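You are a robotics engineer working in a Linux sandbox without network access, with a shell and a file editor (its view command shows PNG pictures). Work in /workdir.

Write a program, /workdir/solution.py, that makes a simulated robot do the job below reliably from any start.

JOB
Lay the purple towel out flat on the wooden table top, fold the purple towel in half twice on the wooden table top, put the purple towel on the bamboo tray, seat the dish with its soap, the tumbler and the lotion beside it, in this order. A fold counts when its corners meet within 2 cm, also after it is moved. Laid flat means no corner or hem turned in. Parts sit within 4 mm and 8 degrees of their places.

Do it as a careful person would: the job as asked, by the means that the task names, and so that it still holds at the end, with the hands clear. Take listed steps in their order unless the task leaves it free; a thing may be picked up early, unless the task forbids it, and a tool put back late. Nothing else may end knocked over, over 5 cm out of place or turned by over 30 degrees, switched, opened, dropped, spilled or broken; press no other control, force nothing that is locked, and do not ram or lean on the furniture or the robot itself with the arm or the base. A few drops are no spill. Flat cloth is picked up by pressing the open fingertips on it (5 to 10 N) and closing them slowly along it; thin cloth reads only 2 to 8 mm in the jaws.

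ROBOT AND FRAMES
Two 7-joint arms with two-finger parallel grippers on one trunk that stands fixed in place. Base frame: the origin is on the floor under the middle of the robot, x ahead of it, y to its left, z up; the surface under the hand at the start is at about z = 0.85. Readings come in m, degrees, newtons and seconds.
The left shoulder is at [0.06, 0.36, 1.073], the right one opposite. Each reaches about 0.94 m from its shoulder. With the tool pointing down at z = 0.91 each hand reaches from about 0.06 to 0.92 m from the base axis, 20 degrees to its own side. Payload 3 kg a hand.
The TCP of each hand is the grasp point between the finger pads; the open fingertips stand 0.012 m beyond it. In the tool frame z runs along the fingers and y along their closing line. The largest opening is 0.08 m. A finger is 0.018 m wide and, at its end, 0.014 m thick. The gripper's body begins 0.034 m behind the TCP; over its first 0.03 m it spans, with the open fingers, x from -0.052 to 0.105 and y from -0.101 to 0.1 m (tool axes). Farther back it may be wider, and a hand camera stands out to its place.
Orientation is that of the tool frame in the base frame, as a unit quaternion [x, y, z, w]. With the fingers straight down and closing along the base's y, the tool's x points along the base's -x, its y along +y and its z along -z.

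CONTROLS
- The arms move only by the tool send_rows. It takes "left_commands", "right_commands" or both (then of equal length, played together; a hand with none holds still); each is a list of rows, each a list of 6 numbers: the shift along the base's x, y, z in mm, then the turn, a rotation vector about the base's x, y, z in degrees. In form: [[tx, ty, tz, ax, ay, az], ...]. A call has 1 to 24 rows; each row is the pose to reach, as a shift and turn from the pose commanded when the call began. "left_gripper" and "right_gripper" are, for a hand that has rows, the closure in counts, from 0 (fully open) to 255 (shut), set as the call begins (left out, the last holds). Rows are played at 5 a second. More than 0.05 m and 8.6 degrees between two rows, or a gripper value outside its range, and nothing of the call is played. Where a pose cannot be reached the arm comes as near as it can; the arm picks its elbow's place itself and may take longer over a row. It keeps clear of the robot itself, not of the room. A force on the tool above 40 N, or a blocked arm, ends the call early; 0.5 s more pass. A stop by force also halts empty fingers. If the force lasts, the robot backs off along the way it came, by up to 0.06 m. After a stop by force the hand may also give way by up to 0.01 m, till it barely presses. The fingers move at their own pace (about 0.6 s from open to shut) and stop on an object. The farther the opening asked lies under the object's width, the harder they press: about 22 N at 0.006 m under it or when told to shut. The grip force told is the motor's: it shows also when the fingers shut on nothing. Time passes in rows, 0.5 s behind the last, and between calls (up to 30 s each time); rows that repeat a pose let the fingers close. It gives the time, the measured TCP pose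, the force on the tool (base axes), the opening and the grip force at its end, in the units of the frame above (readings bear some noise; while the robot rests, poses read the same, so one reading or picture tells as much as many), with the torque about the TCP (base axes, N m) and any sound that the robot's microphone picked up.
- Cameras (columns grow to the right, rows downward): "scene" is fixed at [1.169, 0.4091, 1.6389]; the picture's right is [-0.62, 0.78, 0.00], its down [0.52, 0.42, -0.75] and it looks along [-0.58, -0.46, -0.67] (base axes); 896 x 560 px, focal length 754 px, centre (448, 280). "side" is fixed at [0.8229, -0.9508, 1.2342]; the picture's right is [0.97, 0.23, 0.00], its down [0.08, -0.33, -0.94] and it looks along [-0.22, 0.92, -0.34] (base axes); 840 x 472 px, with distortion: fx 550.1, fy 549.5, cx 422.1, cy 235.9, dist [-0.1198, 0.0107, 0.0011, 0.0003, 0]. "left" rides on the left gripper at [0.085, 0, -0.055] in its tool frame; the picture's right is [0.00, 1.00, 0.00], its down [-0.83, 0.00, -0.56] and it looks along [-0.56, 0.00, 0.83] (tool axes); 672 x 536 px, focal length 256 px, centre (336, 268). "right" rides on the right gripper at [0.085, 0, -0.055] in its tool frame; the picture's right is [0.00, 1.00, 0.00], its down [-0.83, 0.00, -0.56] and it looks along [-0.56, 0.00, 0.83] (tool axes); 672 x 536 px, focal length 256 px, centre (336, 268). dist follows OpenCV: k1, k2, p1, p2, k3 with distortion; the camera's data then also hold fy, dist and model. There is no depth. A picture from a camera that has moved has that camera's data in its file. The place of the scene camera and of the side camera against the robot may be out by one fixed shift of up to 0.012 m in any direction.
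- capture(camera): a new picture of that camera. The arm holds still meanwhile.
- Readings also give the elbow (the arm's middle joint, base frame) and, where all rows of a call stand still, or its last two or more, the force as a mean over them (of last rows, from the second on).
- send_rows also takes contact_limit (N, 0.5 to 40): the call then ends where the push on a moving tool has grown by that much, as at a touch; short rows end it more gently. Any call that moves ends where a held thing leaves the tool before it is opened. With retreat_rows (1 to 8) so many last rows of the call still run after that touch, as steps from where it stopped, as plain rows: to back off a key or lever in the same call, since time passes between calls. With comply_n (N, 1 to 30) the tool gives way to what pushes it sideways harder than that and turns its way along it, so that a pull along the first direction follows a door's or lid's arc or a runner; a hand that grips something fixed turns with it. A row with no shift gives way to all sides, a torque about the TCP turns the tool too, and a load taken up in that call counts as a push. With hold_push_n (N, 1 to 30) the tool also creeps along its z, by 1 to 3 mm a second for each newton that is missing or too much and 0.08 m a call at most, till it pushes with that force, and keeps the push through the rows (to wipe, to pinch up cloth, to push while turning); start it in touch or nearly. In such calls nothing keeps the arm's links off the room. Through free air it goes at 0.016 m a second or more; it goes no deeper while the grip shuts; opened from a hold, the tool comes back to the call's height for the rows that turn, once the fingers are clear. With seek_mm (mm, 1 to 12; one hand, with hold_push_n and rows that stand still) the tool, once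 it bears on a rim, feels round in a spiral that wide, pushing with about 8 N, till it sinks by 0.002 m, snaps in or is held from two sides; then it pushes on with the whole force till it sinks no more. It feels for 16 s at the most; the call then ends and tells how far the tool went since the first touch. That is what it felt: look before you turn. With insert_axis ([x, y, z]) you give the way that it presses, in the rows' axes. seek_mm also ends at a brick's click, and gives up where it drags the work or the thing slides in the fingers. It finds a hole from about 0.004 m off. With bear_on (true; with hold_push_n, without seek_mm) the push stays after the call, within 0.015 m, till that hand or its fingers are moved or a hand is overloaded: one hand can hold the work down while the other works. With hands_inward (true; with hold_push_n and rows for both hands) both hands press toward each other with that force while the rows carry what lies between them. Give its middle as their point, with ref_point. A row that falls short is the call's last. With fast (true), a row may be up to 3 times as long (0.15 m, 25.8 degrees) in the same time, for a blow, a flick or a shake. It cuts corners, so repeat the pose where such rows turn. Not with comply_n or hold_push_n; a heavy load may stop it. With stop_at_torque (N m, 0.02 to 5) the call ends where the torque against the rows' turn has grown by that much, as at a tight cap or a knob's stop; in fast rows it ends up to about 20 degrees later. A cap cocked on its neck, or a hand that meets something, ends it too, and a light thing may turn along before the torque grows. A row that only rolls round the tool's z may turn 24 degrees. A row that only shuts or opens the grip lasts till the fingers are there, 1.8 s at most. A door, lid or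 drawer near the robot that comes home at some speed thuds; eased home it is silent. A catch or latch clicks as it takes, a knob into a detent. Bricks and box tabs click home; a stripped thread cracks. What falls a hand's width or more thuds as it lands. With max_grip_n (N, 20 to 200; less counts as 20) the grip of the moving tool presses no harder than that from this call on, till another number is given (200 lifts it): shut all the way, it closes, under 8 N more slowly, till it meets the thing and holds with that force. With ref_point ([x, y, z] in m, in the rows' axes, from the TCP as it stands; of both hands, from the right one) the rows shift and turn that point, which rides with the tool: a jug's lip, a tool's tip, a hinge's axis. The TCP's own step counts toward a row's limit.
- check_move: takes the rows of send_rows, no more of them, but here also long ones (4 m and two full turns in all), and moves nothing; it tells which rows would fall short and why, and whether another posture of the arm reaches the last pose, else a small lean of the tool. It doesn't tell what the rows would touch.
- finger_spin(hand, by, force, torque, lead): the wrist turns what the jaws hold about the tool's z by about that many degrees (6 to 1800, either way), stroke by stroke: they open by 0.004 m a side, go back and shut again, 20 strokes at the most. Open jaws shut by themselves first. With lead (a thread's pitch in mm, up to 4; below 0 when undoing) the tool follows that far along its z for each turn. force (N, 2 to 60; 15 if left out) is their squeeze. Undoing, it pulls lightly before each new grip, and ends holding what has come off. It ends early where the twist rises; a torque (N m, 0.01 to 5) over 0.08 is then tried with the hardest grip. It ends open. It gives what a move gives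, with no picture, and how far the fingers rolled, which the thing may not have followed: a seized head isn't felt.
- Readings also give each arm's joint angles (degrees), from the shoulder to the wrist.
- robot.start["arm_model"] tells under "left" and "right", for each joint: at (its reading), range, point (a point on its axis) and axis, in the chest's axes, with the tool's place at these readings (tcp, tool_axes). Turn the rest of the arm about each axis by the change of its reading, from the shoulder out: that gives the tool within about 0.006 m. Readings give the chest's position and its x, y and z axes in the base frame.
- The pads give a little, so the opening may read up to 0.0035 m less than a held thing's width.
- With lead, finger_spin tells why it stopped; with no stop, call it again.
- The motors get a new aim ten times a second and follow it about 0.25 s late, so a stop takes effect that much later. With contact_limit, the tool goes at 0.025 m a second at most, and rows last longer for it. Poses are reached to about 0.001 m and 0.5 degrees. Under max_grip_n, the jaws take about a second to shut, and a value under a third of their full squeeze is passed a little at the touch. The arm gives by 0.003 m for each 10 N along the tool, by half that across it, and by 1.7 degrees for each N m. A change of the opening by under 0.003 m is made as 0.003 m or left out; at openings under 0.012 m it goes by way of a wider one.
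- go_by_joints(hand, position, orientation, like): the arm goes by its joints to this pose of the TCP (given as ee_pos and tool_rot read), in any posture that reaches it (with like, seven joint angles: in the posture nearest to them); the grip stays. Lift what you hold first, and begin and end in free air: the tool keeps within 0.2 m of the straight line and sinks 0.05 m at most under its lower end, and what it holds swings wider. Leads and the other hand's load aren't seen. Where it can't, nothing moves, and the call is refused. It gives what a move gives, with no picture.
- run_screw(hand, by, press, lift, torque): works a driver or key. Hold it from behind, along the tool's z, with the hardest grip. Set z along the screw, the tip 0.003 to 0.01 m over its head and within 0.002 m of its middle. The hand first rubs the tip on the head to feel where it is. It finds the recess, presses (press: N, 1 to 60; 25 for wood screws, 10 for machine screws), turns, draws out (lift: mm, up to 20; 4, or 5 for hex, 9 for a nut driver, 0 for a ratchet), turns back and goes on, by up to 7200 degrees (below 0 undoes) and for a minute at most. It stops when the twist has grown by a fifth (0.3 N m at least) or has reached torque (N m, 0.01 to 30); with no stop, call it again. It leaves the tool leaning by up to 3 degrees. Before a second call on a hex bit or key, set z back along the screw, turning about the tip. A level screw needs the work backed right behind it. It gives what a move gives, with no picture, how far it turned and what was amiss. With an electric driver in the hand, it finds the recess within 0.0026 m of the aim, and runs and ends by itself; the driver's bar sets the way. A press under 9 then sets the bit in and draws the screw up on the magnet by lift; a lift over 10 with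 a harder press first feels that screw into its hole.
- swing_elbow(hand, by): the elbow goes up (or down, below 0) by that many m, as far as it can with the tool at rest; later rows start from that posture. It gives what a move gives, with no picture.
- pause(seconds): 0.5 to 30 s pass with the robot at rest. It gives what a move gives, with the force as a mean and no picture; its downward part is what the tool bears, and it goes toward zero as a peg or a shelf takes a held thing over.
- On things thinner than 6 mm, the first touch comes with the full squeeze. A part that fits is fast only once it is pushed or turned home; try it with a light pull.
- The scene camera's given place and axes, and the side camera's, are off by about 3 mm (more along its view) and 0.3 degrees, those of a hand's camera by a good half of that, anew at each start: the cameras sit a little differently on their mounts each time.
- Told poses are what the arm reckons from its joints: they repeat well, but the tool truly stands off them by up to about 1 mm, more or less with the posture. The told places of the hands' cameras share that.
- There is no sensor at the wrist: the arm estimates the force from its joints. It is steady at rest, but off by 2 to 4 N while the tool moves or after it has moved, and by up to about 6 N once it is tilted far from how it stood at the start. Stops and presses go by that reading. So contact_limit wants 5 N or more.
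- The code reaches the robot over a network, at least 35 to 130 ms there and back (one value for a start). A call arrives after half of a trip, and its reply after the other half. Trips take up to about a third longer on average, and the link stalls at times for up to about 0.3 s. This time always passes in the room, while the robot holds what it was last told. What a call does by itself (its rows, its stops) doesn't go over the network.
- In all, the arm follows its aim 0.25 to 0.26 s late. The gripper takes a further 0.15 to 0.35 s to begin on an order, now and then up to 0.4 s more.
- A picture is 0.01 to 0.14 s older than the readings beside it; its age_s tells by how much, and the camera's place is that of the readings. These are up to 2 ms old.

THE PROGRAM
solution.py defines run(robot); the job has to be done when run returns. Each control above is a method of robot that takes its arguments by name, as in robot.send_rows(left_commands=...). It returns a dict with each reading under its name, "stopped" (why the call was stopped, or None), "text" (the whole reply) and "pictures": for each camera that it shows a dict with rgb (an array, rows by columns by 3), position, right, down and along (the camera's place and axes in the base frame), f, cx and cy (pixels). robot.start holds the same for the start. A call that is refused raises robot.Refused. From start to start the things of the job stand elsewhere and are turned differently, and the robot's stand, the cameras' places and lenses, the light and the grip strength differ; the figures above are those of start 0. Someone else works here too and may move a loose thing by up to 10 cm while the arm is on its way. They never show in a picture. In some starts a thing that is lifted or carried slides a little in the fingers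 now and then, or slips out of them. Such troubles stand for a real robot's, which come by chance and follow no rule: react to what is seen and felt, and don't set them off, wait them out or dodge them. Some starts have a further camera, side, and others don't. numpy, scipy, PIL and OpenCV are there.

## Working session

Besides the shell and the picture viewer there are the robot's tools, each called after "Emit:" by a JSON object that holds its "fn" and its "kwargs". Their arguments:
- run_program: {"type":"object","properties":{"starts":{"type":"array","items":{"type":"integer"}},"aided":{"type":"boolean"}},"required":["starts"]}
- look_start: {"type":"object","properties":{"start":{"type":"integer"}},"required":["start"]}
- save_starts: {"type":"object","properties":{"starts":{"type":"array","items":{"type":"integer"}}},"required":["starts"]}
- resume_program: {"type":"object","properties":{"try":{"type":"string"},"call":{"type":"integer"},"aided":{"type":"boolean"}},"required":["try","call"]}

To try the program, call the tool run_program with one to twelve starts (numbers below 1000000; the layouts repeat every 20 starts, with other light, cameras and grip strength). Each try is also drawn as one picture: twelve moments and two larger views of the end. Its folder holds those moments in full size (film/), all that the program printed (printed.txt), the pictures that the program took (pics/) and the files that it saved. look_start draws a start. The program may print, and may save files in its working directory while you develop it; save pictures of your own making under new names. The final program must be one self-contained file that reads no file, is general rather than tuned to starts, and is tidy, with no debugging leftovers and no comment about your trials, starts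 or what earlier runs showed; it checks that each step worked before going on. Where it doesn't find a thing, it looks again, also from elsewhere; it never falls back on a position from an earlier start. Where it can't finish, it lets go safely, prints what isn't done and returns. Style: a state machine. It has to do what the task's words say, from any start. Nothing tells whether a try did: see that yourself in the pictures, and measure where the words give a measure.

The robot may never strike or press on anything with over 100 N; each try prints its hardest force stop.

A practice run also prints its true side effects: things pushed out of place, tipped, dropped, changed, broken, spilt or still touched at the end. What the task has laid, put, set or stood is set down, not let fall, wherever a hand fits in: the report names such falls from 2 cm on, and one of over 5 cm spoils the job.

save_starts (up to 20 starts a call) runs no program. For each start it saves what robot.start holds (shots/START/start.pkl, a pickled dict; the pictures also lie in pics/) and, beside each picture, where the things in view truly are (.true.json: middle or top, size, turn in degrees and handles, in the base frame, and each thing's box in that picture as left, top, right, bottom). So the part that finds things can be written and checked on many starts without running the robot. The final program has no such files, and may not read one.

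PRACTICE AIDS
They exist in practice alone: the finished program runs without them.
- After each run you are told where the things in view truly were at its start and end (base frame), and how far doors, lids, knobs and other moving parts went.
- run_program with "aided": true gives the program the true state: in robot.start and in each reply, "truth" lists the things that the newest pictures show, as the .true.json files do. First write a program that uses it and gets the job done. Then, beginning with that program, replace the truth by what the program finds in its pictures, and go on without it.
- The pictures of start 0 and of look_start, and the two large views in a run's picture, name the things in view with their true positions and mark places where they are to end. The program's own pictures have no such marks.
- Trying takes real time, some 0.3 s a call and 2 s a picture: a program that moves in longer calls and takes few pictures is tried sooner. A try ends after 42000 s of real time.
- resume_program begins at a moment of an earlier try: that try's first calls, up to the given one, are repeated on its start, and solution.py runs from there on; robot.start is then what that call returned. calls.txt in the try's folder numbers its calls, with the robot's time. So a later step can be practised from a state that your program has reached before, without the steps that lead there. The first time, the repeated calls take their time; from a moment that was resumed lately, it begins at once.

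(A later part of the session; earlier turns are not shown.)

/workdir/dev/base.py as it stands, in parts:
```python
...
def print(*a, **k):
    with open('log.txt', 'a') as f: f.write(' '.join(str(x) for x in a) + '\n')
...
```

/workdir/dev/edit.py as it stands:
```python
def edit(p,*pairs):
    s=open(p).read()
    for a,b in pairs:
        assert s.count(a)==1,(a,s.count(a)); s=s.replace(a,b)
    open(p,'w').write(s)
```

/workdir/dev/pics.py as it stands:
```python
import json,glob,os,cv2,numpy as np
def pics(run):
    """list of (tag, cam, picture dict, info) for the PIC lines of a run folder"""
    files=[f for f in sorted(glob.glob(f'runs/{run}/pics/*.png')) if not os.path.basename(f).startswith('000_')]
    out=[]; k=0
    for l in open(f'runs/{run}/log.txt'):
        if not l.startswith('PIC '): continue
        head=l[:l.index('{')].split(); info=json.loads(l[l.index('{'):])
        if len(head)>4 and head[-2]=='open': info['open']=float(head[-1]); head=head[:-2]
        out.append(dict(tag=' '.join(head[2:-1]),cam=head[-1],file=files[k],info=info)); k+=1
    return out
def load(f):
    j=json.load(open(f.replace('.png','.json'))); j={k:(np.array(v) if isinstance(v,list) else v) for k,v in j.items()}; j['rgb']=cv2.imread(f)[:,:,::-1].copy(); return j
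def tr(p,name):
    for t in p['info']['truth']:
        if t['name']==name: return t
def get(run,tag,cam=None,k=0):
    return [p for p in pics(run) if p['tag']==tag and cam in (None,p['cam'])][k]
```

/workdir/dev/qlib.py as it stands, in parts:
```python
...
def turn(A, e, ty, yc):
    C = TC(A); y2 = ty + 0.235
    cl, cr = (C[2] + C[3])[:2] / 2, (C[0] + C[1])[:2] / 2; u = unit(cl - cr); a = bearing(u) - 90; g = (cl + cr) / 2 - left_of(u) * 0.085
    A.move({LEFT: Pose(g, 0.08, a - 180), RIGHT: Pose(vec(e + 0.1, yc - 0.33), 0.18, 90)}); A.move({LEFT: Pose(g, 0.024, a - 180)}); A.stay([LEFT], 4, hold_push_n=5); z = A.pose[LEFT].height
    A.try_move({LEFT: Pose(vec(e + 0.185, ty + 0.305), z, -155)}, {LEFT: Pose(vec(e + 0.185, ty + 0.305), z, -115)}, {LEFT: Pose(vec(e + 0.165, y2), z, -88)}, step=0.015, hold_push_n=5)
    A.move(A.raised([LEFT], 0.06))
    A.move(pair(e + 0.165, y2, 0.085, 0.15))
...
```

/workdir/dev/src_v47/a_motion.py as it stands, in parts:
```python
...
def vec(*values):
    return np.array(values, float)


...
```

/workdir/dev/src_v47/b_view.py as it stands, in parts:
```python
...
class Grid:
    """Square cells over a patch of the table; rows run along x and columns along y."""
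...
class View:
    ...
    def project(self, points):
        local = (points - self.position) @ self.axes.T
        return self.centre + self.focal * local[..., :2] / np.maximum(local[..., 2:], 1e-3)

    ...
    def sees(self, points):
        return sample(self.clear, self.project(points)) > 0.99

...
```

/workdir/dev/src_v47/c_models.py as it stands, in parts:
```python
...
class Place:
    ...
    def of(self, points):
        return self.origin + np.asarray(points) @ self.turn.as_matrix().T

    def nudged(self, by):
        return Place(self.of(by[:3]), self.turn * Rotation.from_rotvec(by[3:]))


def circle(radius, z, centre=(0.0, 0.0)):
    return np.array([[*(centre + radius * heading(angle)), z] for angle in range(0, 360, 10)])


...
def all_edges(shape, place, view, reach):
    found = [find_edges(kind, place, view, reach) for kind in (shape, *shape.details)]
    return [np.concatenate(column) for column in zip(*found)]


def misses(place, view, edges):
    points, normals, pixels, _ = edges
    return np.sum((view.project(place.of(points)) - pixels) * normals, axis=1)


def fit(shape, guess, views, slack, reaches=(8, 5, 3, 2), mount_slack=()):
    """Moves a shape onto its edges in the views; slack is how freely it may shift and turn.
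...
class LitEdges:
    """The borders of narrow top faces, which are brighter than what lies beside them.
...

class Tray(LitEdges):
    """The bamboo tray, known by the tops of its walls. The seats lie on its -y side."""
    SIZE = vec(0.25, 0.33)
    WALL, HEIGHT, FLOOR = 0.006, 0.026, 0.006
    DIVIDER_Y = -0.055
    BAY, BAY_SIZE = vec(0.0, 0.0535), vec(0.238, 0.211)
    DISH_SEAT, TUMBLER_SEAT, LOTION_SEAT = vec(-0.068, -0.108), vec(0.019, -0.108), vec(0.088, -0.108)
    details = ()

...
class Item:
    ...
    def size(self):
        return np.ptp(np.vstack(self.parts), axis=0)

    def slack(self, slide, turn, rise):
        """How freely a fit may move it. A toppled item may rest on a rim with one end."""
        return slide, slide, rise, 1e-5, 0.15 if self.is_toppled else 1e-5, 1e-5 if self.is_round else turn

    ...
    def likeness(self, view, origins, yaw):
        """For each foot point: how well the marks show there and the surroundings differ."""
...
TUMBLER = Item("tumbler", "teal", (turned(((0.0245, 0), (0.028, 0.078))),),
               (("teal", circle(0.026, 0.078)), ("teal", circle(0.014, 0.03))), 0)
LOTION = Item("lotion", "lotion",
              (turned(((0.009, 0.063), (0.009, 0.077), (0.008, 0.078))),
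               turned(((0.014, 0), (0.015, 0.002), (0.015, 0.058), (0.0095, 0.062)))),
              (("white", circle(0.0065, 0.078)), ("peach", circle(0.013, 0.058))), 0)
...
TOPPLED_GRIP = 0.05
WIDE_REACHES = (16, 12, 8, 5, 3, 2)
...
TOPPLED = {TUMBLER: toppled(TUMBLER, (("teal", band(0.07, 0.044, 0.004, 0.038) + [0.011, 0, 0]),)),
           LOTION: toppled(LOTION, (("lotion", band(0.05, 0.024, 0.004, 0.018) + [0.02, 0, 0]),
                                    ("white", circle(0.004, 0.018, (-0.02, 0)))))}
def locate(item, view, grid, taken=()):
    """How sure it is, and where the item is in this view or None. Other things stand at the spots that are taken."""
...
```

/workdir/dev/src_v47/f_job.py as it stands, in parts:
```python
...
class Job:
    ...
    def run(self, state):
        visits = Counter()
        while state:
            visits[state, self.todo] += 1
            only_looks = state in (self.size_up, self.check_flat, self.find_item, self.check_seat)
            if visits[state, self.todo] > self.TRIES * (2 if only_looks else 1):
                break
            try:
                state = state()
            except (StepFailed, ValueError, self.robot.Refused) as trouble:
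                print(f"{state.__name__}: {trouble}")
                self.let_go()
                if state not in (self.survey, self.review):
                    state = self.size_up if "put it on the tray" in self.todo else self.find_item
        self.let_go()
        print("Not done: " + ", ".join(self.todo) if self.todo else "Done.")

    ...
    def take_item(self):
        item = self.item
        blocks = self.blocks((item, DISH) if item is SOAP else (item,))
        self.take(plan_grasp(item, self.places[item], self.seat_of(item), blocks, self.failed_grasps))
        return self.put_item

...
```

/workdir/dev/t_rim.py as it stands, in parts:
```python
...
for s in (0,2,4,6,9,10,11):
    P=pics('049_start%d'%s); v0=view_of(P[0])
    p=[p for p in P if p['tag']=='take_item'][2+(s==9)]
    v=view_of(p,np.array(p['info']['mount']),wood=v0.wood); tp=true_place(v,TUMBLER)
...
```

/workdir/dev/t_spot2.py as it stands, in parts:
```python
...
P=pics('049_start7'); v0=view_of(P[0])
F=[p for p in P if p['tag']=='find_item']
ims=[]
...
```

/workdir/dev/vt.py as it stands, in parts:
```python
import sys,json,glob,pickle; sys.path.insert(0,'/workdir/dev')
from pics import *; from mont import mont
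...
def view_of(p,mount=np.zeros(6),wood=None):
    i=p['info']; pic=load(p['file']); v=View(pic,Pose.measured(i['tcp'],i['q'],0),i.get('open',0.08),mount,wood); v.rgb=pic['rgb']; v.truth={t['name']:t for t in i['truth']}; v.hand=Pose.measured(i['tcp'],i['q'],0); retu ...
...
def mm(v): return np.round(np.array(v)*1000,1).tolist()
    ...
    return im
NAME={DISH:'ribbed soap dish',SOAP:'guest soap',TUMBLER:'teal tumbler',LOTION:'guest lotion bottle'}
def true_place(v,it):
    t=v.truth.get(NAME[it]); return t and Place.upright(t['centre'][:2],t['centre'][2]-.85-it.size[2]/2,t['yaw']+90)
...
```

```bash
cd /workdir && python - <<'E'
import sys; sys.path.insert(0,'dev')
from edit import edit
edit('src/c_models.py',
('''               (("teal", circle(0.026, 0.078)), ("teal", circle(0.014, 0.03))), 0)''',
 '''               (("teal", circle(0.026, 0.078)), ("teal", circle(0.014, 0.03))), 0,
               (LitEdges((0.003, [circle(0.0252, 0.078)[::-1]])),))'''))
E
cat > dev/t_rim2.py <<'E'
import sys; sys.path.insert(0,'/workdir/dev')
from vt import *
import dataclasses
from multiprocessing import Pool
OLD=dataclasses.replace(TUMBLER,details=())
def one(run):
    P=pics(run); v0=view_of(P[0]); out=[]; seen=set()
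    for p in P:
        t=tr(p,'teal tumbler')
        if not t or t['tilt']>3 or p['tag'] not in('find_item','take_item','check_seat','put_item'): continue
        key=(p['tag'],tuple(np.round(p['info']['tcp'],2)),tuple(t['centre']))
        if key in seen: continue
        seen.add(key)
        v=view_of(p,np.array(p['info']['mount']),wood=v0.wood); tp=true_place(v,TUMBLER); d=np.linalg.norm(v.hand.xy-tp.xy)
        if p['tag']!='find_item' and d>.05: continue
        if not v.sees(tp.of([[0,0,.078]]))[0]: continue
        r=[]
        for it in (OLD,TUMBLER):
            if p['tag']=='find_item':
                s,pl=locate(it,v,Grid(tp.xy-.15,tp.xy+.15,.003))
            else: pl,s,_=fit(it,tp.nudged(vec(.002,-.002,0,0,0,0)),[v],it.slack(.005,.1,.002),(5,3,2))
            r.append((s,np.linalg.norm(pl.xy-tp.xy)*1000 if pl else 999))
        out.append((run,p['tag'],round(tp.height*1000),r))
    return out
R=sum(Pool(8).map(one,['049_start%d'%s for s in range(12)]+['047_start212','048_start2']),[])
for tag in('find_item','take_item','put_item','check_seat'):
    a=np.array([r for _,t,_,r in R if t==tag]); print(tag,len(a))
    for k in (0,1): print('   score',np.round(np.percentile(a[:,k,0],[0,10,50]),2),'err',np.round(np.percentile(a[:,k,1],[50,90,100]),1))
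for run,t,h,r in R:
    if r[1][1]>5 or r[1][0]<.45 or r[0][0]<.4: print(run,t,h,np.round(r,2).tolist())
E
python dev/t_rim2.py 2>&1 | tail -50
```

```text
find_item 67
   score [0.3  0.32 0.57] err [  2.4 427.1 999. ]
   score [0.3  0.3  0.62] err [  2.6 427.1 999. ]
take_item 19
   score [0.23 0.42 0.57] err [1.4 2.4 2.6]
   score [0.21 0.43 0.83] err [1.1 1.7 2.5]
put_item 10
   score [0.38 0.46 0.56] err [2.  2.9 4.2]
   score [0.29 0.31 0.39] err [2.3 2.6 3. ]
check_seat 15
   score [0.51 0.68 0.93] err [0.9 1.9 2.8]
   score [0.45 0.75 0.95] err [1.  2.  2.8]
049_start0 put_item 22 [[0.38, 1.71], [0.29, 2.96]]
049_start0 check_seat 6 [[0.51, 1.97], [0.45, 1.39]]
049_start2 put_item 22 [[0.52, 1.76], [0.34, 0.95]]
049_start2 find_item 6 [[0.3, 999.0], [0.3, 999.0]]
049_start2 find_item 6 [[0.44, 0.81], [0.3, 999.0]]
049_start2 find_item 6 [[0.57, 18.38], [0.46, 18.44]]
049_start2 find_item 6 [[0.34, 3.33], [0.3, 999.0]]
049_start4 put_item 21 [[0.59, 2.74], [0.44, 2.51]]
049_start4 find_item 6 [[0.5, 1.21], [0.44, 4.52]]
049_start4 find_item 6 [[0.45, 4.04], [0.3, 999.0]]
049_start4 find_item 6 [[0.52, 1.0], [0.35, 3.42]]
049_start4 find_item 6 [[0.3, 999.0], [0.3, 999.0]]
049_start4 find_item 6 [[0.45, 4.12], [0.3, 999.0]]
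049_start4 find_item 6 [[0.39, 2.76], [0.31, 3.65]]
049_start4 find_item 6 [[0.42, 1.22], [0.54, 5.19]]
049_start5 take_item 5 [[0.29, 1.64], [0.28, 1.42]]
049_start5 find_item 39 [[0.41, 26.61], [0.38, 43.91]]
049_start5 find_item 39 [[0.43, 44.82], [0.35, 45.85]]
049_start5 find_item 39 [[0.44, 45.86], [0.38, 45.08]]
049_start5 take_item 39 [[0.23, 1.97], [0.21, 2.33]]
049_start6 put_item 22 [[0.65, 1.63], [0.39, 2.36]]
049_start6 find_item 6 [[0.45, 2.61], [0.35, 4.62]]
049_start7 find_item 0 [[0.3, 999.0], [0.42, 0.63]]
049_start7 find_item 0 [[0.3, 999.0], [0.43, 0.63]]
049_start7 find_item 0 [[0.3, 999.0], [0.3, 999.0]]
049_start9 put_item 20 [[0.47, 2.1], [0.38, 2.19]]
049_start10 put_item 22 [[0.52, 2.19], [0.4, 2.02]]
049_start10 find_item 6 [[0.41, 4.09], [0.34, 4.54]]
049_start10 find_item 6 [[0.48, 3.06], [0.43, 1.65]]
049_start10 find_item 6 [[0.41, 4.47], [0.34, 3.14]]
049_start11 find_item 0 [[0.3, 999.0], [0.66, 1.91]]
049_start11 put_item 22 [[0.75, 2.07], [0.39, 2.6]]
047_start212 find_item 0 [[0.3, 999.0], [0.56, 1.16]]
047_start212 find_item 0 [[0.37, 2.75], [0.48, 1.14]]
048_start2 put_item 21 [[0.8, 1.36], [0.31, 2.55]]
```

```bash
cd /workdir && cat > dev/t_sc.py <<'E'
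import sys; sys.path.insert(0,'/workdir/dev')
from vt import *
import dataclasses
from multiprocessing import Pool
OLD=dataclasses.replace(TUMBLER,details=())
E={0:(.535,-.3),1:(.435,-.15),2:(.385,-.3),3:(.435,-.2),4:(.485,-.15),5:(.485,-.1),6:(.385,-.15),7:(.435,-.25),8:(.435,-.15),9:(.435,-.15),10:(.435,-.2),11:(.385,-.3),12:(.535,-.1)}
def one(run):
    P=pics(run); v0=view_of(P[0]); out=[]; seen=set(); e,ty=E[int(run.split('start')[1])%20]; edge=e-.01; y=ty-.07
    grid=Grid(vec(edge-.04,y-.35),vec(edge+.42,y+.36),.003)
    for p in P:
        if p['tag']!='find_item': continue
        d=tr(p,'ribbed soap dish'); tum=tr(p,'teal tumbler')
        if not d or abs(d['centre'][0]-e-.212)>.005: continue
        for it in (TUMBLER,LOTION):
            t=tr(p,NAME[it])
            if not t or (t['tilt']<3 and abs(t['centre'][2]-.8945)<.002): continue
            key=(tuple(np.round(p['info']['tcp'],2)),tuple(t['centre']))
            if key in seen: continue
            seen.add(key)
            v=view_of(p,np.array(p['info']['mount']),wood=v0.wood); taken=[vec(*d['centre'][:2])]
            if it is LOTION and tum: taken.append(vec(*tum['centre'][:2]))
            if not v.sees(np.array([t['centre']]))[0]: continue
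            r=''
            for sh in ((OLD,) if it is TUMBLER else ())+(it,TOPPLED[it]):
                s,pl=locate(sh,v,grid,taken); c=pl and pl.of([TOPPLED_GRIP-.039,0,it.size[0]/2] if sh.is_toppled else [0,0,.039])
                r+=' | %.2f %3.0f'%(s,1000*np.linalg.norm(c-t['centre'])) if pl else ' |    -    '
            out.append('%s %s tilt %2d h %.2f d %.2f %s'%(run[-7:],it.name[:3],t['tilt'],v.hand.height,np.linalg.norm(v.hand.xy-t['centre'][:2]),r))
    return out
for l in sum(Pool(8).map(one,['049_start%d'%s for s in range(12)]+['047_start212']),[]): print(l)
E
python dev/t_sc.py 2>&1 | tail -100
```

```text
_start2 lot tilt  0 h 0.28 d 0.12  | 0.72   6 | 0.51  26
_start3 tum tilt 90 h 0.22 d 0.05  |    -     |    -     | 0.72   4
_start3 tum tilt 90 h 0.28 d 0.06  |    -     |    -     | 0.83   4
_start3 tum tilt 90 h 0.28 d 0.25  |    -     |    -     | 0.68   1
_start3 tum tilt 90 h 0.26 d 0.15  |    -     |    -     | 0.69   2
_start3 tum tilt 90 h 0.13 d 0.04  |    -     |    -     | 0.58   1
_start3 tum tilt 90 h 0.22 d 0.05  |    -     |    -     | 0.72   4
_start3 tum tilt 90 h 0.28 d 0.25  |    -     |    -     | 0.65   2
_start3 tum tilt 90 h 0.22 d 0.05  |    -     |    -     | 0.72   3
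_start3 tum tilt 90 h 0.28 d 0.06  |    -     |    -     | 0.82   4
_start3 tum tilt 90 h 0.28 d 0.24  |    -     |    -     | 0.67   1
_start3 tum tilt 90 h 0.26 d 0.15  |    -     |    -     | 0.70   2
_start3 tum tilt 90 h 0.13 d 0.04  |    -     |    -     | 0.57   0
_start4 lot tilt  0 h 0.22 d 0.18  |    -     | 0.43 260
_start4 lot tilt  0 h 0.28 d 0.22  |    -     | 0.44 241
_start4 lot tilt  0 h 0.28 d 0.33  |    -     | 0.31  98
_start4 lot tilt  0 h 0.26 d 0.14  |    -     | 0.44  55
_start4 lot tilt  0 h 0.13 d 0.02  |    -     |    -    
_start4 lot tilt  0 h 0.28 d 0.33  |    -     |    -    
_start4 lot tilt  0 h 0.13 d 0.28  |    -     |    -    
_start4 lot tilt  0 h 0.26 d 0.14  |    -     | 0.48  55
_start4 lot tilt  0 h 0.28 d 0.22  |    -     | 0.46 242
_start4 lot tilt  0 h 0.22 d 0.18  |    -     | 0.43 261
_start5 tum tilt  0 h 0.22 d 0.13  | 0.40  55 | 0.40  54 | 0.36  60
_start5 tum tilt  0 h 0.22 d 0.13  | 0.43  55 | 0.35  56 | 0.39 124
_start5 tum tilt  0 h 0.22 d 0.13  | 0.46  57 | 0.41  60 | 0.33 118
_start6 lot tilt 87 h 0.22 d 0.15  |    -     | 0.82   3
_start6 lot tilt 87 h 0.28 d 0.05  |    -     | 0.90   2
_start6 lot tilt 87 h 0.28 d 0.33  |    -     | 0.74   3
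_start6 lot tilt 87 h 0.13 d 0.02  |    -     | 0.82   2
_start6 lot tilt 90 h 0.22 d 0.32  |    -     | 0.52   6
_start6 lot tilt 90 h 0.28 d 0.42  |    -     | 0.41 655
_start6 lot tilt 90 h 0.28 d 0.13  |    -     | 0.79   4
_start6 lot tilt 90 h 0.26 d 0.28  |    -     | 0.75   6
_start6 lot tilt 90 h 0.13 d 0.04  |    -     | 0.81   5
_start6 lot tilt  0 h 0.22 d 0.31  |    -     | 0.44 654
_start6 lot tilt  0 h 0.28 d 0.41  |    -     | 0.48 637
_start6 lot tilt  0 h 0.28 d 0.12  | 0.66   6 | 0.53  25
_start6 lot tilt 90 h 0.22 d 0.27  |    -     | 0.57   4
_start6 lot tilt 90 h 0.28 d 0.38  |    -     | 0.60   5
_start6 lot tilt 90 h 0.28 d 0.11  |    -     | 0.80   5
_start6 lot tilt 90 h 0.26 d 0.22  |    -     | 0.79   4
_start6 lot tilt 90 h 0.13 d 0.04  |    -     | 0.80   4
_start6 lot tilt 90 h 0.22 d 0.32  |    -     | 0.53   6
_start6 lot tilt 90 h 0.28 d 0.42  |    -     | 0.49 650
_start6 lot tilt 90 h 0.28 d 0.13  |    -     | 0.82   5
_start6 lot tilt 90 h 0.26 d 0.28  |    -     | 0.74   5
_start6 lot tilt 90 h 0.13 d 0.04  |    -     | 0.81   4
_start6 lot tilt  0 h 0.22 d 0.31  |    -     | 0.45 638
_start6 lot tilt  0 h 0.28 d 0.12  | 0.72   6 | 0.60  25
_start7 tum tilt 85 h 0.22 d 0.04  |    -     |    -     | 0.84   2
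_start7 tum tilt 85 h 0.28 d 0.12  |    -     |    -     | 0.77   3
_start7 tum tilt 85 h 0.28 d 0.18  |    -     |    -     | 0.70   3
_start7 tum tilt 85 h 0.26 d 0.13  |    -     |    -     | 0.78   2
_start7 tum tilt 85 h 0.13 d 0.02  |    -     |    -     | 0.61   8
_start7 tum tilt 88 h 0.22 d 0.32  |    -     |    -     |    -    
_start7 tum tilt 88 h 0.28 d 0.12  |    -     |    -     | 0.47   9
_start7 tum tilt 88 h 0.26 d 0.28  |    -     |    -     | 0.42   9
_start7 tum tilt 88 h 0.13 d 0.04  |    -     |    -     | 0.39   7
_start7 tum tilt 88 h 0.13 d 0.02  |    -     |    -     | 0.44   3
_start7 tum tilt  0 h 0.28 d 0.12  |    -     | 0.41   2 | 0.52  31
_start7 tum tilt  0 h 0.26 d 0.27  |    -     |    -     |    -    
_start7 tum tilt  0 h 0.28 d 0.12  |    -     | 0.43   1 |    -    
_start7 tum tilt  0 h 0.26 d 0.27  |    -     |    -     |    -    
_start7 tum tilt  0 h 0.13 d 0.02  |    -     |    -     |    -    
start10 lot tilt 90 h 0.22 d 0.41  |    -     | 0.41 381
start10 lot tilt 90 h 0.28 d 0.47  |    -     | 0.46 383
start10 lot tilt 90 h 0.28 d 0.46  |    -     |    -    
start10 lot tilt 90 h 0.26 d 0.31  |    -     |    -    
start10 lot tilt 90 h 0.13 d 0.40  |    -     | 0.33 384
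start10 lot tilt 90 h 0.13 d 0.41  |    -     |    -    
start10 lot tilt 90 h 0.26 d 0.31  |    -     |    -    
start10 lot tilt 90 h 0.28 d 0.46  |    -     |    -    
start10 lot tilt 90 h 0.22 d 0.41  |    -     | 0.41 394
start11 tum tilt 77 h 0.22 d 0.20  |    -     |    -     | 0.48  16
start11 tum tilt 77 h 0.28 d 0.24  |    -     |    -     | 0.57  23
start11 tum tilt 77 h 0.28 d 0.34  |    -     |    -     | 0.50  29
start11 tum tilt 77 h 0.26 d 0.15  |    -     |    -     | 0.65  11
start11 tum tilt 77 h 0.13 d 0.02  |    -     |    -     | 0.75  13
start11 tum tilt 87 h 0.22 d 0.32  |    -     |    -     |    -    
start11 tum tilt 87 h 0.28 d 0.13  |    -     |    -     | 0.44  11
start11 tum tilt 87 h 0.26 d 0.28  |    -     |    -     | 0.43  11
start11 tum tilt 87 h 0.13 d 0.04  |    -     |    -     | 0.58   9
start11 tum tilt  0 h 0.22 d 0.31  |    -     |    -     |    -    
start11 tum tilt  0 h 0.28 d 0.41  |    -     |    -     |    -    
start11 tum tilt  0 h 0.28 d 0.12  |    -     | 0.66   2 |    -    
start11 tum tilt  0 h 0.26 d 0.27  | 0.35   7 | 0.41   4 | 0.35   8
tart212 tum tilt 102 h 0.22 d 0.12  |    -     |    -     |    -    
tart212 tum tilt 102 h 0.28 d 0.15  |    -     |    -     | 0.68   2
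tart212 tum tilt 102 h 0.28 d 0.20  |    -     |    -     | 0.70   5
tart212 tum tilt 102 h 0.13 d 0.04  |    -     |    -     | 0.74   3
tart212 tum tilt 87 h 0.22 d 0.32  |    -     |    -     |    -    
tart212 tum tilt 87 h 0.28 d 0.42  |    -     |    -     | 0.52  21
tart212 tum tilt 87 h 0.28 d 0.12  |    -     |    -     | 0.48  11
tart212 tum tilt 87 h 0.26 d 0.28  |    -     |    -     | 0.41   6
tart212 tum tilt 87 h 0.13 d 0.03  |    -     |    -     | 0.47   5
tart212 tum tilt  0 h 0.22 d 0.31  |    -     |    -     |    -    
tart212 tum tilt  0 h 0.28 d 0.41  |    -     |    -     |    -    
tart212 tum tilt  0 h 0.28 d 0.12  |    -     | 0.56   1 |    -    
tart212 tum tilt  0 h 0.26 d 0.26  | 0.38   6 | 0.48   2 |    -    
```

```bash
cd /workdir && python - <<'E'
import sys; sys.path.insert(0,'dev')
from edit import edit
edit('src/c_models.py',
('''               (LitEdges((0.003, [circle(0.0252, 0.078)[::-1]])),))''','''               (Mouth((0.003, [circle(0.0252, 0.078)[::-1]])),))'''),
('''class Tray(LitEdges):''','''class Mouth(LitEdges):
    """The inner edge of a deep rim, which only shows from well above."""

    def outline(self, place, view):
        points, normals = super().outline(place, view)
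        sight = view.position - place.of(points)
        steep = sight[:, 2] > STEEP * np.linalg.norm(sight, axis=1)
        return points[steep], normals[steep]


STEEP = 0.68
class Tray(LitEdges):'''))
E
for s in 0.62 0.7 0.78; do sed -i "s/^STEEP = .*/STEEP = $s/" src/c_models.py; echo "STEEP $s"; python dev/t_rim2.py 2>&1 | egrep -v 'start5|start[246] find|start10 find' | tail -28; done
```

```text
STEEP 0.62
find_item 67
   score [0.3  0.32 0.57] err [  2.4 427.1 999. ]
   score [0.3  0.33 0.56] err [  2.5  21.7 999. ]
take_item 19
   score [0.23 0.42 0.57] err [1.4 2.4 2.6]
   score [0.18 0.43 0.82] err [1.1 1.7 2.5]
put_item 10
   score [0.38 0.46 0.56] err [2.  2.9 4.2]
   score [0.38 0.46 0.56] err [2.  2.9 4.2]
check_seat 15
   score [0.51 0.68 0.93] err [0.9 1.9 2.8]
   score [0.45 0.75 0.95] err [1.  2.  2.8]
049_start0 put_item 22 [[0.38, 1.71], [0.38, 1.71]]
049_start0 check_seat 6 [[0.51, 1.97], [0.45, 1.39]]
049_start7 find_item 0 [[0.3, 999.0], [0.42, 0.63]]
049_start7 find_item 0 [[0.3, 999.0], [0.43, 0.63]]
049_start7 find_item 0 [[0.3, 999.0], [0.3, 999.0]]
049_start11 find_item 0 [[0.3, 999.0], [0.66, 1.91]]
047_start212 find_item 0 [[0.3, 999.0], [0.56, 1.16]]
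047_start212 find_item 0 [[0.37, 2.75], [0.48, 1.14]]
STEEP 0.7
find_item 67
   score [0.3  0.32 0.57] err [  2.4 427.1 999. ]
   score [0.3  0.38 0.57] err [  2.1  21.7 999. ]
take_item 19
   score [0.23 0.42 0.57] err [1.4 2.4 2.6]
   score [0.2  0.45 0.74] err [1.3 2.9 3.1]
put_item 10
   score [0.38 0.46 0.56] err [2.  2.9 4.2]
   score [0.38 0.46 0.56] err [2.  2.9 4.2]
check_seat 15
   score [0.51 0.68 0.93] err [0.9 1.9 2.8]
   score [0.45 0.73 0.95] err [1.  1.9 2.8]
049_start0 put_item 22 [[0.38, 1.71], [0.38, 1.71]]
049_start0 check_seat 6 [[0.51, 1.97], [0.45, 1.39]]
049_start7 find_item 0 [[0.3, 999.0], [0.42, 0.63]]
049_start7 find_item 0 [[0.3, 999.0], [0.43, 0.63]]
049_start7 find_item 0 [[0.3, 999.0], [0.3, 999.0]]
049_start11 find_item 0 [[0.3, 999.0], [0.66, 1.91]]
047_start212 find_item 0 [[0.3, 999.0], [0.56, 1.16]]
047_start212 find_item 0 [[0.37, 2.75], [0.43, 1.31]]
STEEP 0.78
find_item 67
   score [0.3  0.32 0.57] err [  2.4 427.1 999. ]
   score [0.3  0.38 0.57] err [  2.1   5.6 999. ]
take_item 19
   score [0.23 0.42 0.57] err [1.4 2.4 2.6]
   score [0.19 0.49 0.77] err [1.3 2.7 2.8]
put_item 10
   score [0.38 0.46 0.56] err [2.  2.9 4.2]
   score [0.38 0.46 0.56] err [2.  2.9 4.2]
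check_seat 15
   score [0.51 0.68 0.93] err [0.9 1.9 2.8]
   score [0.38 0.75 0.95] err [1.  1.8 2.8]
049_start0 take_item 5 [[0.45, 2.47], [0.43, 2.72]]
049_start0 put_item 22 [[0.38, 1.71], [0.38, 1.71]]
049_start0 check_seat 6 [[0.51, 1.97], [0.38, 1.19]]
049_start7 find_item 0 [[0.3, 999.0], [0.42, 0.63]]
049_start7 find_item 0 [[0.3, 999.0], [0.43, 0.63]]
049_start7 find_item 0 [[0.3, 999.0], [0.32, 2.15]]
049_start11 find_item 0 [[0.3, 999.0], [0.66, 1.91]]
047_start212 find_item 0 [[0.3, 999.0], [0.56, 1.16]]
047_start212 find_item 0 [[0.37, 2.75], [0.37, 2.75]]
```

```bash
cd /workdir && sed -i "s/^STEEP = .*/STEEP = 0.7/" src/c_models.py && grep -v '^PIC' runs/049_start0/log.txt | sed 's/ J \[.*//; s/dish .*| tumbler/T/; s/| lotion.*//' | cut -c1-120 | sed -n 14,30p; cat > dev/t_low.py <<'E'
import sys; sys.path.insert(0,'/workdir/dev')
from vt import *
ims=[]
for run in ('049_start0','049_start5'):
    P=pics(run); v0=view_of(P[0])
    for p in P:
        t=tr(p,'teal tumbler')
        if not t or p['tag'] not in('take_item','check_seat') or t['centre'][2]>.9: continue
        v=view_of(p,np.array(p['info']['mount']),wood=v0.wood); it=TUMBLER; tp=true_place(v,it)
        if np.linalg.norm(v.hand.xy-tp.xy)>.05: continue
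        pl,met,_=fit(it,tp,[v],it.slack(.005,.1,.002),(5,3,2)); print(run,p['tag'],'%.2f'%met,mm(pl.origin-tp.origin),v.hand.height)
        c=v.project(tp.of([[0,0,.05]]))[0]; x,y=(c-110).astype(int); z=2
        im=cv2.resize(v.rgb[:,:,::-1],None,fx=z,fy=z,interpolation=cv2.INTER_CUBIC)
        e=all_edges(it,pl,v,2); ok=(abs(misses(pl,v,e))<1.3)&(e[3]>.2)
        for q,k in zip(v.project(pl.of(e[0])),ok): cv2.circle(im,(int(q[0]*z),int(q[1]*z)),1,(0,255,0) if k else (0,0,255),-1)
        ims.append(im[y*z:(y+220)*z,x*z:(x+220)*z])
cv2.imwrite('/tmp/s.png',np.hstack(ims[:3]))
E
python dev/t_low.py
```

```text
S find_item ok t47-51 T [-202.0, -75.0, 44.0] y-89 
   grasp soap h 0.025 p -20 36>-0 gap 0.015
   take 43.6 F 21.9
S take_item ok t51-60 T [-202.0, -75.0, 44.0] y-89 
   !! t62 stopped in row 5 (right hand): the held thing left the tool; the commanded pose is now the []
S put_item FAIL t60-62 T [-202.0, -75.0, 44.0] y-89 
  P put_item: stopped in row 5 (right hand): the held thing left the tool; the commanded pose is now the measured one
S find_item ok t64-67 T [-202.0, -75.0, 44.0] y-89 
   grasp soap h 0.025 p -20 36>-0 gap 0.015
   take 43.6 F 21.7
S take_item ok t67-75 T [-202.0, -75.0, 44.0] y-89 
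   held soap met 0.94 off [0.1, -0.8, -0.0] tilt 0.4
   !! t82 stopped in row 5 (right hand): the force on the tool changed by as much as was asked; the  []
   lower [0.1, 0.5, 0.2] True
S put_item ok t75-85 T [-202.0, -75.0, 44.0] y-89 
S check_seat ok t85-88 T [-202.0, -75.0, 44.0] y-89 
S find_item ok t88-90 T [-202.0, -75.0, 44.0] y-89 
049_start0 take_item 0.85 [-0.1, -0.3, 0.8] 0.11570000000000003
049_start0 take_item 0.84 [-0.1, -0.5, 0.7] 0.11630000000000007
049_start0 check_seat 0.91 [-1.2, 0.0, 0.4] 0.13560000000000005
049_start0 check_seat 0.80 [-0.3, 0.2, 0.6] 0.13480000000000003
049_start5 take_item 0.91 [-1.9, -0.1, 0.4] 0.11550000000000005
```

View /tmp/s.png

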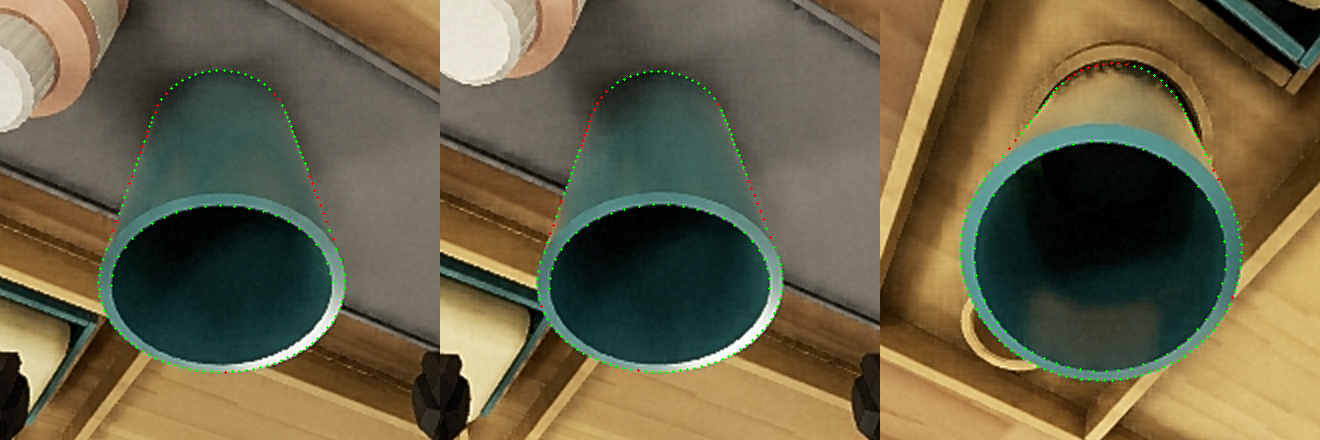

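```bash
cd /workdir && cat > dev/t_tilt.py <<'E'
import sys; sys.path.insert(0,'/workdir/dev')
from vt import *
import dataclasses
from multiprocessing import Pool
def tilt(p): return math.degrees(math.acos(min(1,p.turn.apply([0,0,1])[2])))
def one(run):
    P=pics(run); v0=view_of(P[0]); out=[]; seen=set()
    for k,p in enumerate(P):
        if p['tag']!='take_item': continue
        v=view_of(p,np.array(p['info']['mount']),wood=v0.wood); ov=view_of(P[k-1],np.array(p['info']['mount']),wood=v0.wood)
        c=[(np.linalg.norm(v.hand.xy-tr(p,n)['centre'][:2]),i) for i,n in enumerate(NAME.values()) if tr(p,n)]
        it=list(NAME)[min(c)[1]]; t=tr(p,NAME[it])
        key=(it.name,tuple(t['centre']))
        if key in seen and t['tilt']<3: continue
        seen.add(key)
        s,rough=locate(it,ov,Grid(v.hand.xy-.05,v.hand.xy+.05,.003))
        if not rough: continue
        r=[]
        for slack,reaches in ((it.slack(.005,.1,.002),(5,3,2)),(it.slack(.01,.2,.002),WIDE_REACHES),((.01,.01,.01,.2,.2,.2),WIDE_REACHES),((.01,.01,.01,.2,.2,.2),(24,16,16,12,8,5,3,2))):
            pl,met,_=fit(it,rough,[v],slack,reaches)
            r.append('%.2f l%.2f t%2.0f e%4.1f'%(met,it.likeness(v,pl.origin[None],pl.yaw)[0],tilt(pl),1000*np.linalg.norm(pl.of([0,0,it.size[2]/2])-t['centre'])))
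        out.append('%s %s tilt %2d | %s'%(run[-7:],it.name[:3],t['tilt'],' | '.join(r)))
    return out
for l in sum(Pool(8).map(one,['049_start%d'%s for s in (0,1,2,3,5,7,8,9,11)]+['047_start212']),[]): print(l)
E
python dev/t_tilt.py 2>&1 | tail -60
```

```text
_start0 dis tilt  0 | 0.87 l0.93 t 0 e 2.2 | 0.87 l0.93 t 0 e 2.2 | 0.88 l0.93 t 1 e 1.8 | 0.87 l0.93 t 1 e 1.8
_start0 soa tilt  0 | 0.96 l0.99 t 0 e 2.1 | 0.96 l0.99 t 0 e 2.1 | 0.99 l0.99 t 2 e 2.3 | 1.00 l0.99 t 2 e 2.3
_start0 soa tilt  0 | 0.93 l1.00 t 0 e 2.7 | 0.89 l1.00 t 0 e 2.8 | 1.00 l0.99 t 3 e 3.1 | 1.00 l0.99 t 3 e 3.1
_start0 tum tilt  0 | 0.84 l0.59 t 0 e 0.9 | 0.59 l0.85 t 0 e 3.2 | 0.51 l0.78 t 2 e 2.6 | 0.55 l0.81 t 2 e 2.6
_start0 tum tilt  0 | 0.81 l0.61 t 0 e 0.9 | 0.56 l0.84 t 0 e 3.4 | 0.56 l0.84 t 1 e 2.9 | 0.62 l0.82 t 1 e 3.3
_start0 lot tilt  0 | 0.88 l0.69 t 0 e 3.5 | 0.87 l0.69 t 0 e 3.6 | 0.92 l0.70 t 0 e 2.9 | 0.92 l0.69 t 0 e 3.0
_start0 lot tilt  0 | 0.95 l0.51 t 0 e 2.6 | 0.95 l0.51 t 0 e 2.5 | 0.91 l0.51 t 1 e 3.1 | 0.92 l0.50 t 1 e 3.3
_start1 dis tilt  0 | 0.94 l0.99 t 0 e 1.8 | 0.94 l0.99 t 0 e 1.8 | 0.95 l0.99 t 0 e 1.8 | 0.95 l0.99 t 0 e 1.8
_start1 soa tilt  0 | 1.00 l1.00 t 0 e 1.3 | 1.00 l1.00 t 0 e 1.3 | 1.00 l1.00 t 1 e 1.3 | 1.00 l1.00 t 1 e 1.3
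_start1 tum tilt  0 | 0.90 l0.68 t 0 e 1.4 | 0.90 l0.68 t 0 e 1.4 | 0.88 l0.69 t 0 e 1.3 | 0.90 l0.69 t 0 e 1.4
_start1 tum tilt 30 | 0.09 l0.39 t 0 e14.4 | 0.24 l0.67 t 0 e12.8 | 0.53 l0.43 t23 e 6.9 | 0.73 l0.39 t30 e 1.5
_start1 tum tilt 30 | 0.21 l0.42 t 0 e17.4 | 0.25 l0.67 t 0 e12.4 | 0.48 l0.45 t21 e 7.1 | 0.78 l0.38 t30 e 1.5
_start1 tum tilt 30 | 0.25 l0.40 t 0 e17.5 | 0.27 l0.65 t 0 e12.6 | 0.53 l0.45 t22 e 6.4 | 0.67 l0.37 t31 e 2.2
_start2 dis tilt  0 | 0.90 l0.82 t 0 e 1.2 | 0.89 l0.82 t 0 e 1.2 | 0.88 l0.82 t 1 e 1.1 | 0.88 l0.82 t 1 e 1.1
_start2 soa tilt  0 | 0.99 l0.99 t 0 e 1.4 | 0.97 l0.99 t 0 e 1.3 | 0.97 l0.99 t 1 e 1.3 | 0.97 l0.99 t 1 e 1.3
_start2 tum tilt  0 | 0.86 l0.61 t 0 e 0.9 | 0.86 l0.61 t 0 e 0.9 | 0.62 l0.73 t 1 e 1.6 | 0.72 l0.68 t 1 e 1.3
_start2 lot tilt  0 | 0.95 l0.73 t 0 e 2.2 | 0.95 l0.73 t 0 e 2.3 | 0.98 l0.74 t 1 e 2.1 | 0.95 l0.74 t 1 e 2.1
_start2 lot tilt  0 | 0.15 l0.17 t 0 e 5.0 | 0.95 l0.65 t 0 e 1.4 | 0.73 l0.01 t10 e 5.0 | 0.70 l0.01 t10 e 4.7
_start3 dis tilt  0 | 0.95 l0.94 t 0 e 1.2 | 0.95 l0.94 t 0 e 1.2 | 0.94 l0.94 t 0 e 1.1 | 0.94 l0.94 t 0 e 1.1
_start3 soa tilt  0 | 0.99 l1.00 t 0 e 2.4 | 1.00 l1.00 t 0 e 2.4 | 0.99 l0.96 t 3 e 2.8 | 1.00 l0.96 t 3 e 2.8
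_start3 tum tilt  0 | 0.82 l0.65 t 0 e 1.3 | 0.80 l0.65 t 0 e 1.3 | 0.42 l0.72 t 2 e 5.4 | 0.44 l0.87 t 1 e 5.0
_start5 dis tilt  0 | 0.90 l0.86 t 0 e 2.1 | 0.90 l0.86 t 0 e 2.1 | 0.91 l0.86 t 1 e 2.0 | 0.91 l0.86 t 1 e 2.0
_start5 soa tilt  0 | 0.98 l1.00 t 0 e 2.7 | 0.99 l1.00 t 0 e 2.6 | 1.00 l1.00 t 1 e 2.4 | 1.00 l1.00 t 1 e 2.4
_start5 tum tilt  0 | 0.90 l0.64 t 0 e 2.0 | 0.89 l0.64 t 0 e 2.0 | 0.57 l0.87 t 1 e 4.3 | 0.75 l0.65 t 0 e 2.0
_start5 tum tilt 10 | 0.08 l0.22 t 0 e35.1 | 0.10 l0.26 t 0 e31.3 | 0.12 l0.38 t 4 e23.6 | 0.30 l0.33 t11 e 5.3
_start5 tum tilt 11 | 0.08 l0.19 t 0 e43.9 | 0.10 l0.21 t 0 e42.9 | 0.14 l0.29 t 8 e29.6 | 0.27 l0.38 t20 e 6.5
_start5 tum tilt  0 | 0.08 l0.37 t 0 e55.5 | 0.11 l0.39 t 0 e52.0 | 0.09 l0.38 t 3 e54.7 | 0.21 l0.34 t17 e37.6
_start7 dis tilt  0 | 0.81 l0.90 t 0 e 1.3 | 0.81 l0.90 t 0 e 1.3 | 0.78 l0.91 t 0 e 1.3 | 0.78 l0.91 t 0 e 1.3
_start7 soa tilt  0 | 0.88 l1.00 t 0 e 3.1 | 1.00 l1.00 t 0 e 2.6 | 0.99 l1.00 t 3 e 2.9 | 0.99 l1.00 t 3 e 2.9
_start7 tum tilt  0 | 0.79 l0.73 t 0 e 1.2 | 0.79 l0.73 t 0 e 1.2 | 0.79 l0.73 t 0 e 1.1 | 0.78 l0.73 t 0 e 1.1
_start8 dis tilt  0 | 0.96 l1.00 t 0 e 1.2 | 0.96 l1.00 t 0 e 1.2 | 0.97 l1.00 t 1 e 0.9 | 0.97 l1.00 t 1 e 0.9
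_start8 dis tilt 19 | 0.30 l0.54 t 0 e15.7 | 0.30 l0.61 t 0 e11.1 | 0.80 l0.52 t18 e 1.1 | 0.81 l0.52 t18 e 1.1
_start8 dis tilt 19 | 0.27 l0.56 t 0 e15.7 | 0.31 l0.61 t 0 e10.6 | 0.74 l0.49 t18 e 1.2 | 0.74 l0.50 t18 e 1.2
_start8 dis tilt 19 | 0.25 l0.55 t 0 e15.9 | 0.31 l0.63 t 0 e10.9 | 0.78 l0.52 t18 e 1.0 | 0.77 l0.52 t17 e 1.0
_start8 dis tilt 19 | 0.29 l0.55 t 0 e16.0 | 0.31 l0.61 t 0 e10.5 | 0.77 l0.50 t17 e 1.2 | 0.77 l0.50 t18 e 1.1
_start9 dis tilt  0 | 0.90 l0.98 t 0 e 1.0 | 0.89 l0.97 t 0 e 1.0 | 0.90 l0.97 t 0 e 1.0 | 0.90 l0.97 t 0 e 1.0
_start9 soa tilt  0 | 0.99 l1.00 t 0 e 1.2 | 0.99 l1.00 t 0 e 1.2 | 0.98 l1.00 t 1 e 1.2 | 0.98 l1.00 t 1 e 1.2
_start9 soa tilt 12 | 0.08 l0.39 t 0 e17.3 | 0.64 l0.90 t 0 e14.1 | 0.65 l0.58 t48 e27.8 | 0.97 l0.73 t12 e 0.6
_start9 soa tilt  8 | 0.62 l0.85 t 0 e 2.2 | 0.66 l0.78 t 0 e 1.9 | 0.95 l0.78 t 9 e 0.9 | 0.97 l0.78 t 9 e 0.9
_start9 tum tilt  0 | 0.88 l0.63 t 0 e 1.1 | 0.87 l0.63 t 0 e 1.1 | 0.64 l0.88 t 1 e 5.3 | 0.65 l0.66 t 0 e 1.4
_start9 lot tilt  0 | 0.96 l0.70 t 0 e 1.4 | 0.97 l0.70 t 0 e 1.4 | 0.96 l0.69 t 0 e 1.6 | 0.96 l0.69 t 0 e 1.6
start11 dis tilt  0 | 0.90 l0.97 t 0 e 2.0 | 0.90 l0.97 t 0 e 1.9 | 0.89 l0.97 t 0 e 2.0 | 0.89 l0.97 t 0 e 2.0
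start11 soa tilt  0 | 0.99 l1.00 t 0 e 2.8 | 0.99 l1.00 t 0 e 2.8 | 0.99 l1.00 t 2 e 3.0 | 0.99 l1.00 t 2 e 3.0
start11 tum tilt  0 | 0.90 l0.89 t 0 e 1.4 | 0.90 l0.89 t 0 e 1.4 | 0.90 l0.90 t 0 e 1.4 | 0.88 l0.90 t 0 e 1.4
start11 tum tilt  0 | 0.80 l0.43 t 0 e 2.1 | 0.45 l0.67 t 0 e 4.7 | 0.48 l0.44 t 3 e 2.4 | 0.48 l0.43 t 3 e 2.3
start11 lot tilt  0 | 0.93 l0.66 t 0 e 2.2 | 0.94 l0.66 t 0 e 2.2 | 0.93 l0.65 t 0 e 2.3 | 0.93 l0.65 t 0 e 2.3
tart212 tum tilt  0 | 0.78 l0.61 t 0 e 1.2 | 0.78 l0.61 t 0 e 1.2 | 0.54 l0.56 t 3 e 9.2 | 0.53 l0.58 t 3 e 9.0
tart212 lot tilt  0 | 0.98 l0.72 t 0 e 2.3 | 0.96 l0.72 t 0 e 2.4 | 0.98 l0.71 t 1 e 0.7 | 0.99 l0.72 t 1 e 1.1
```

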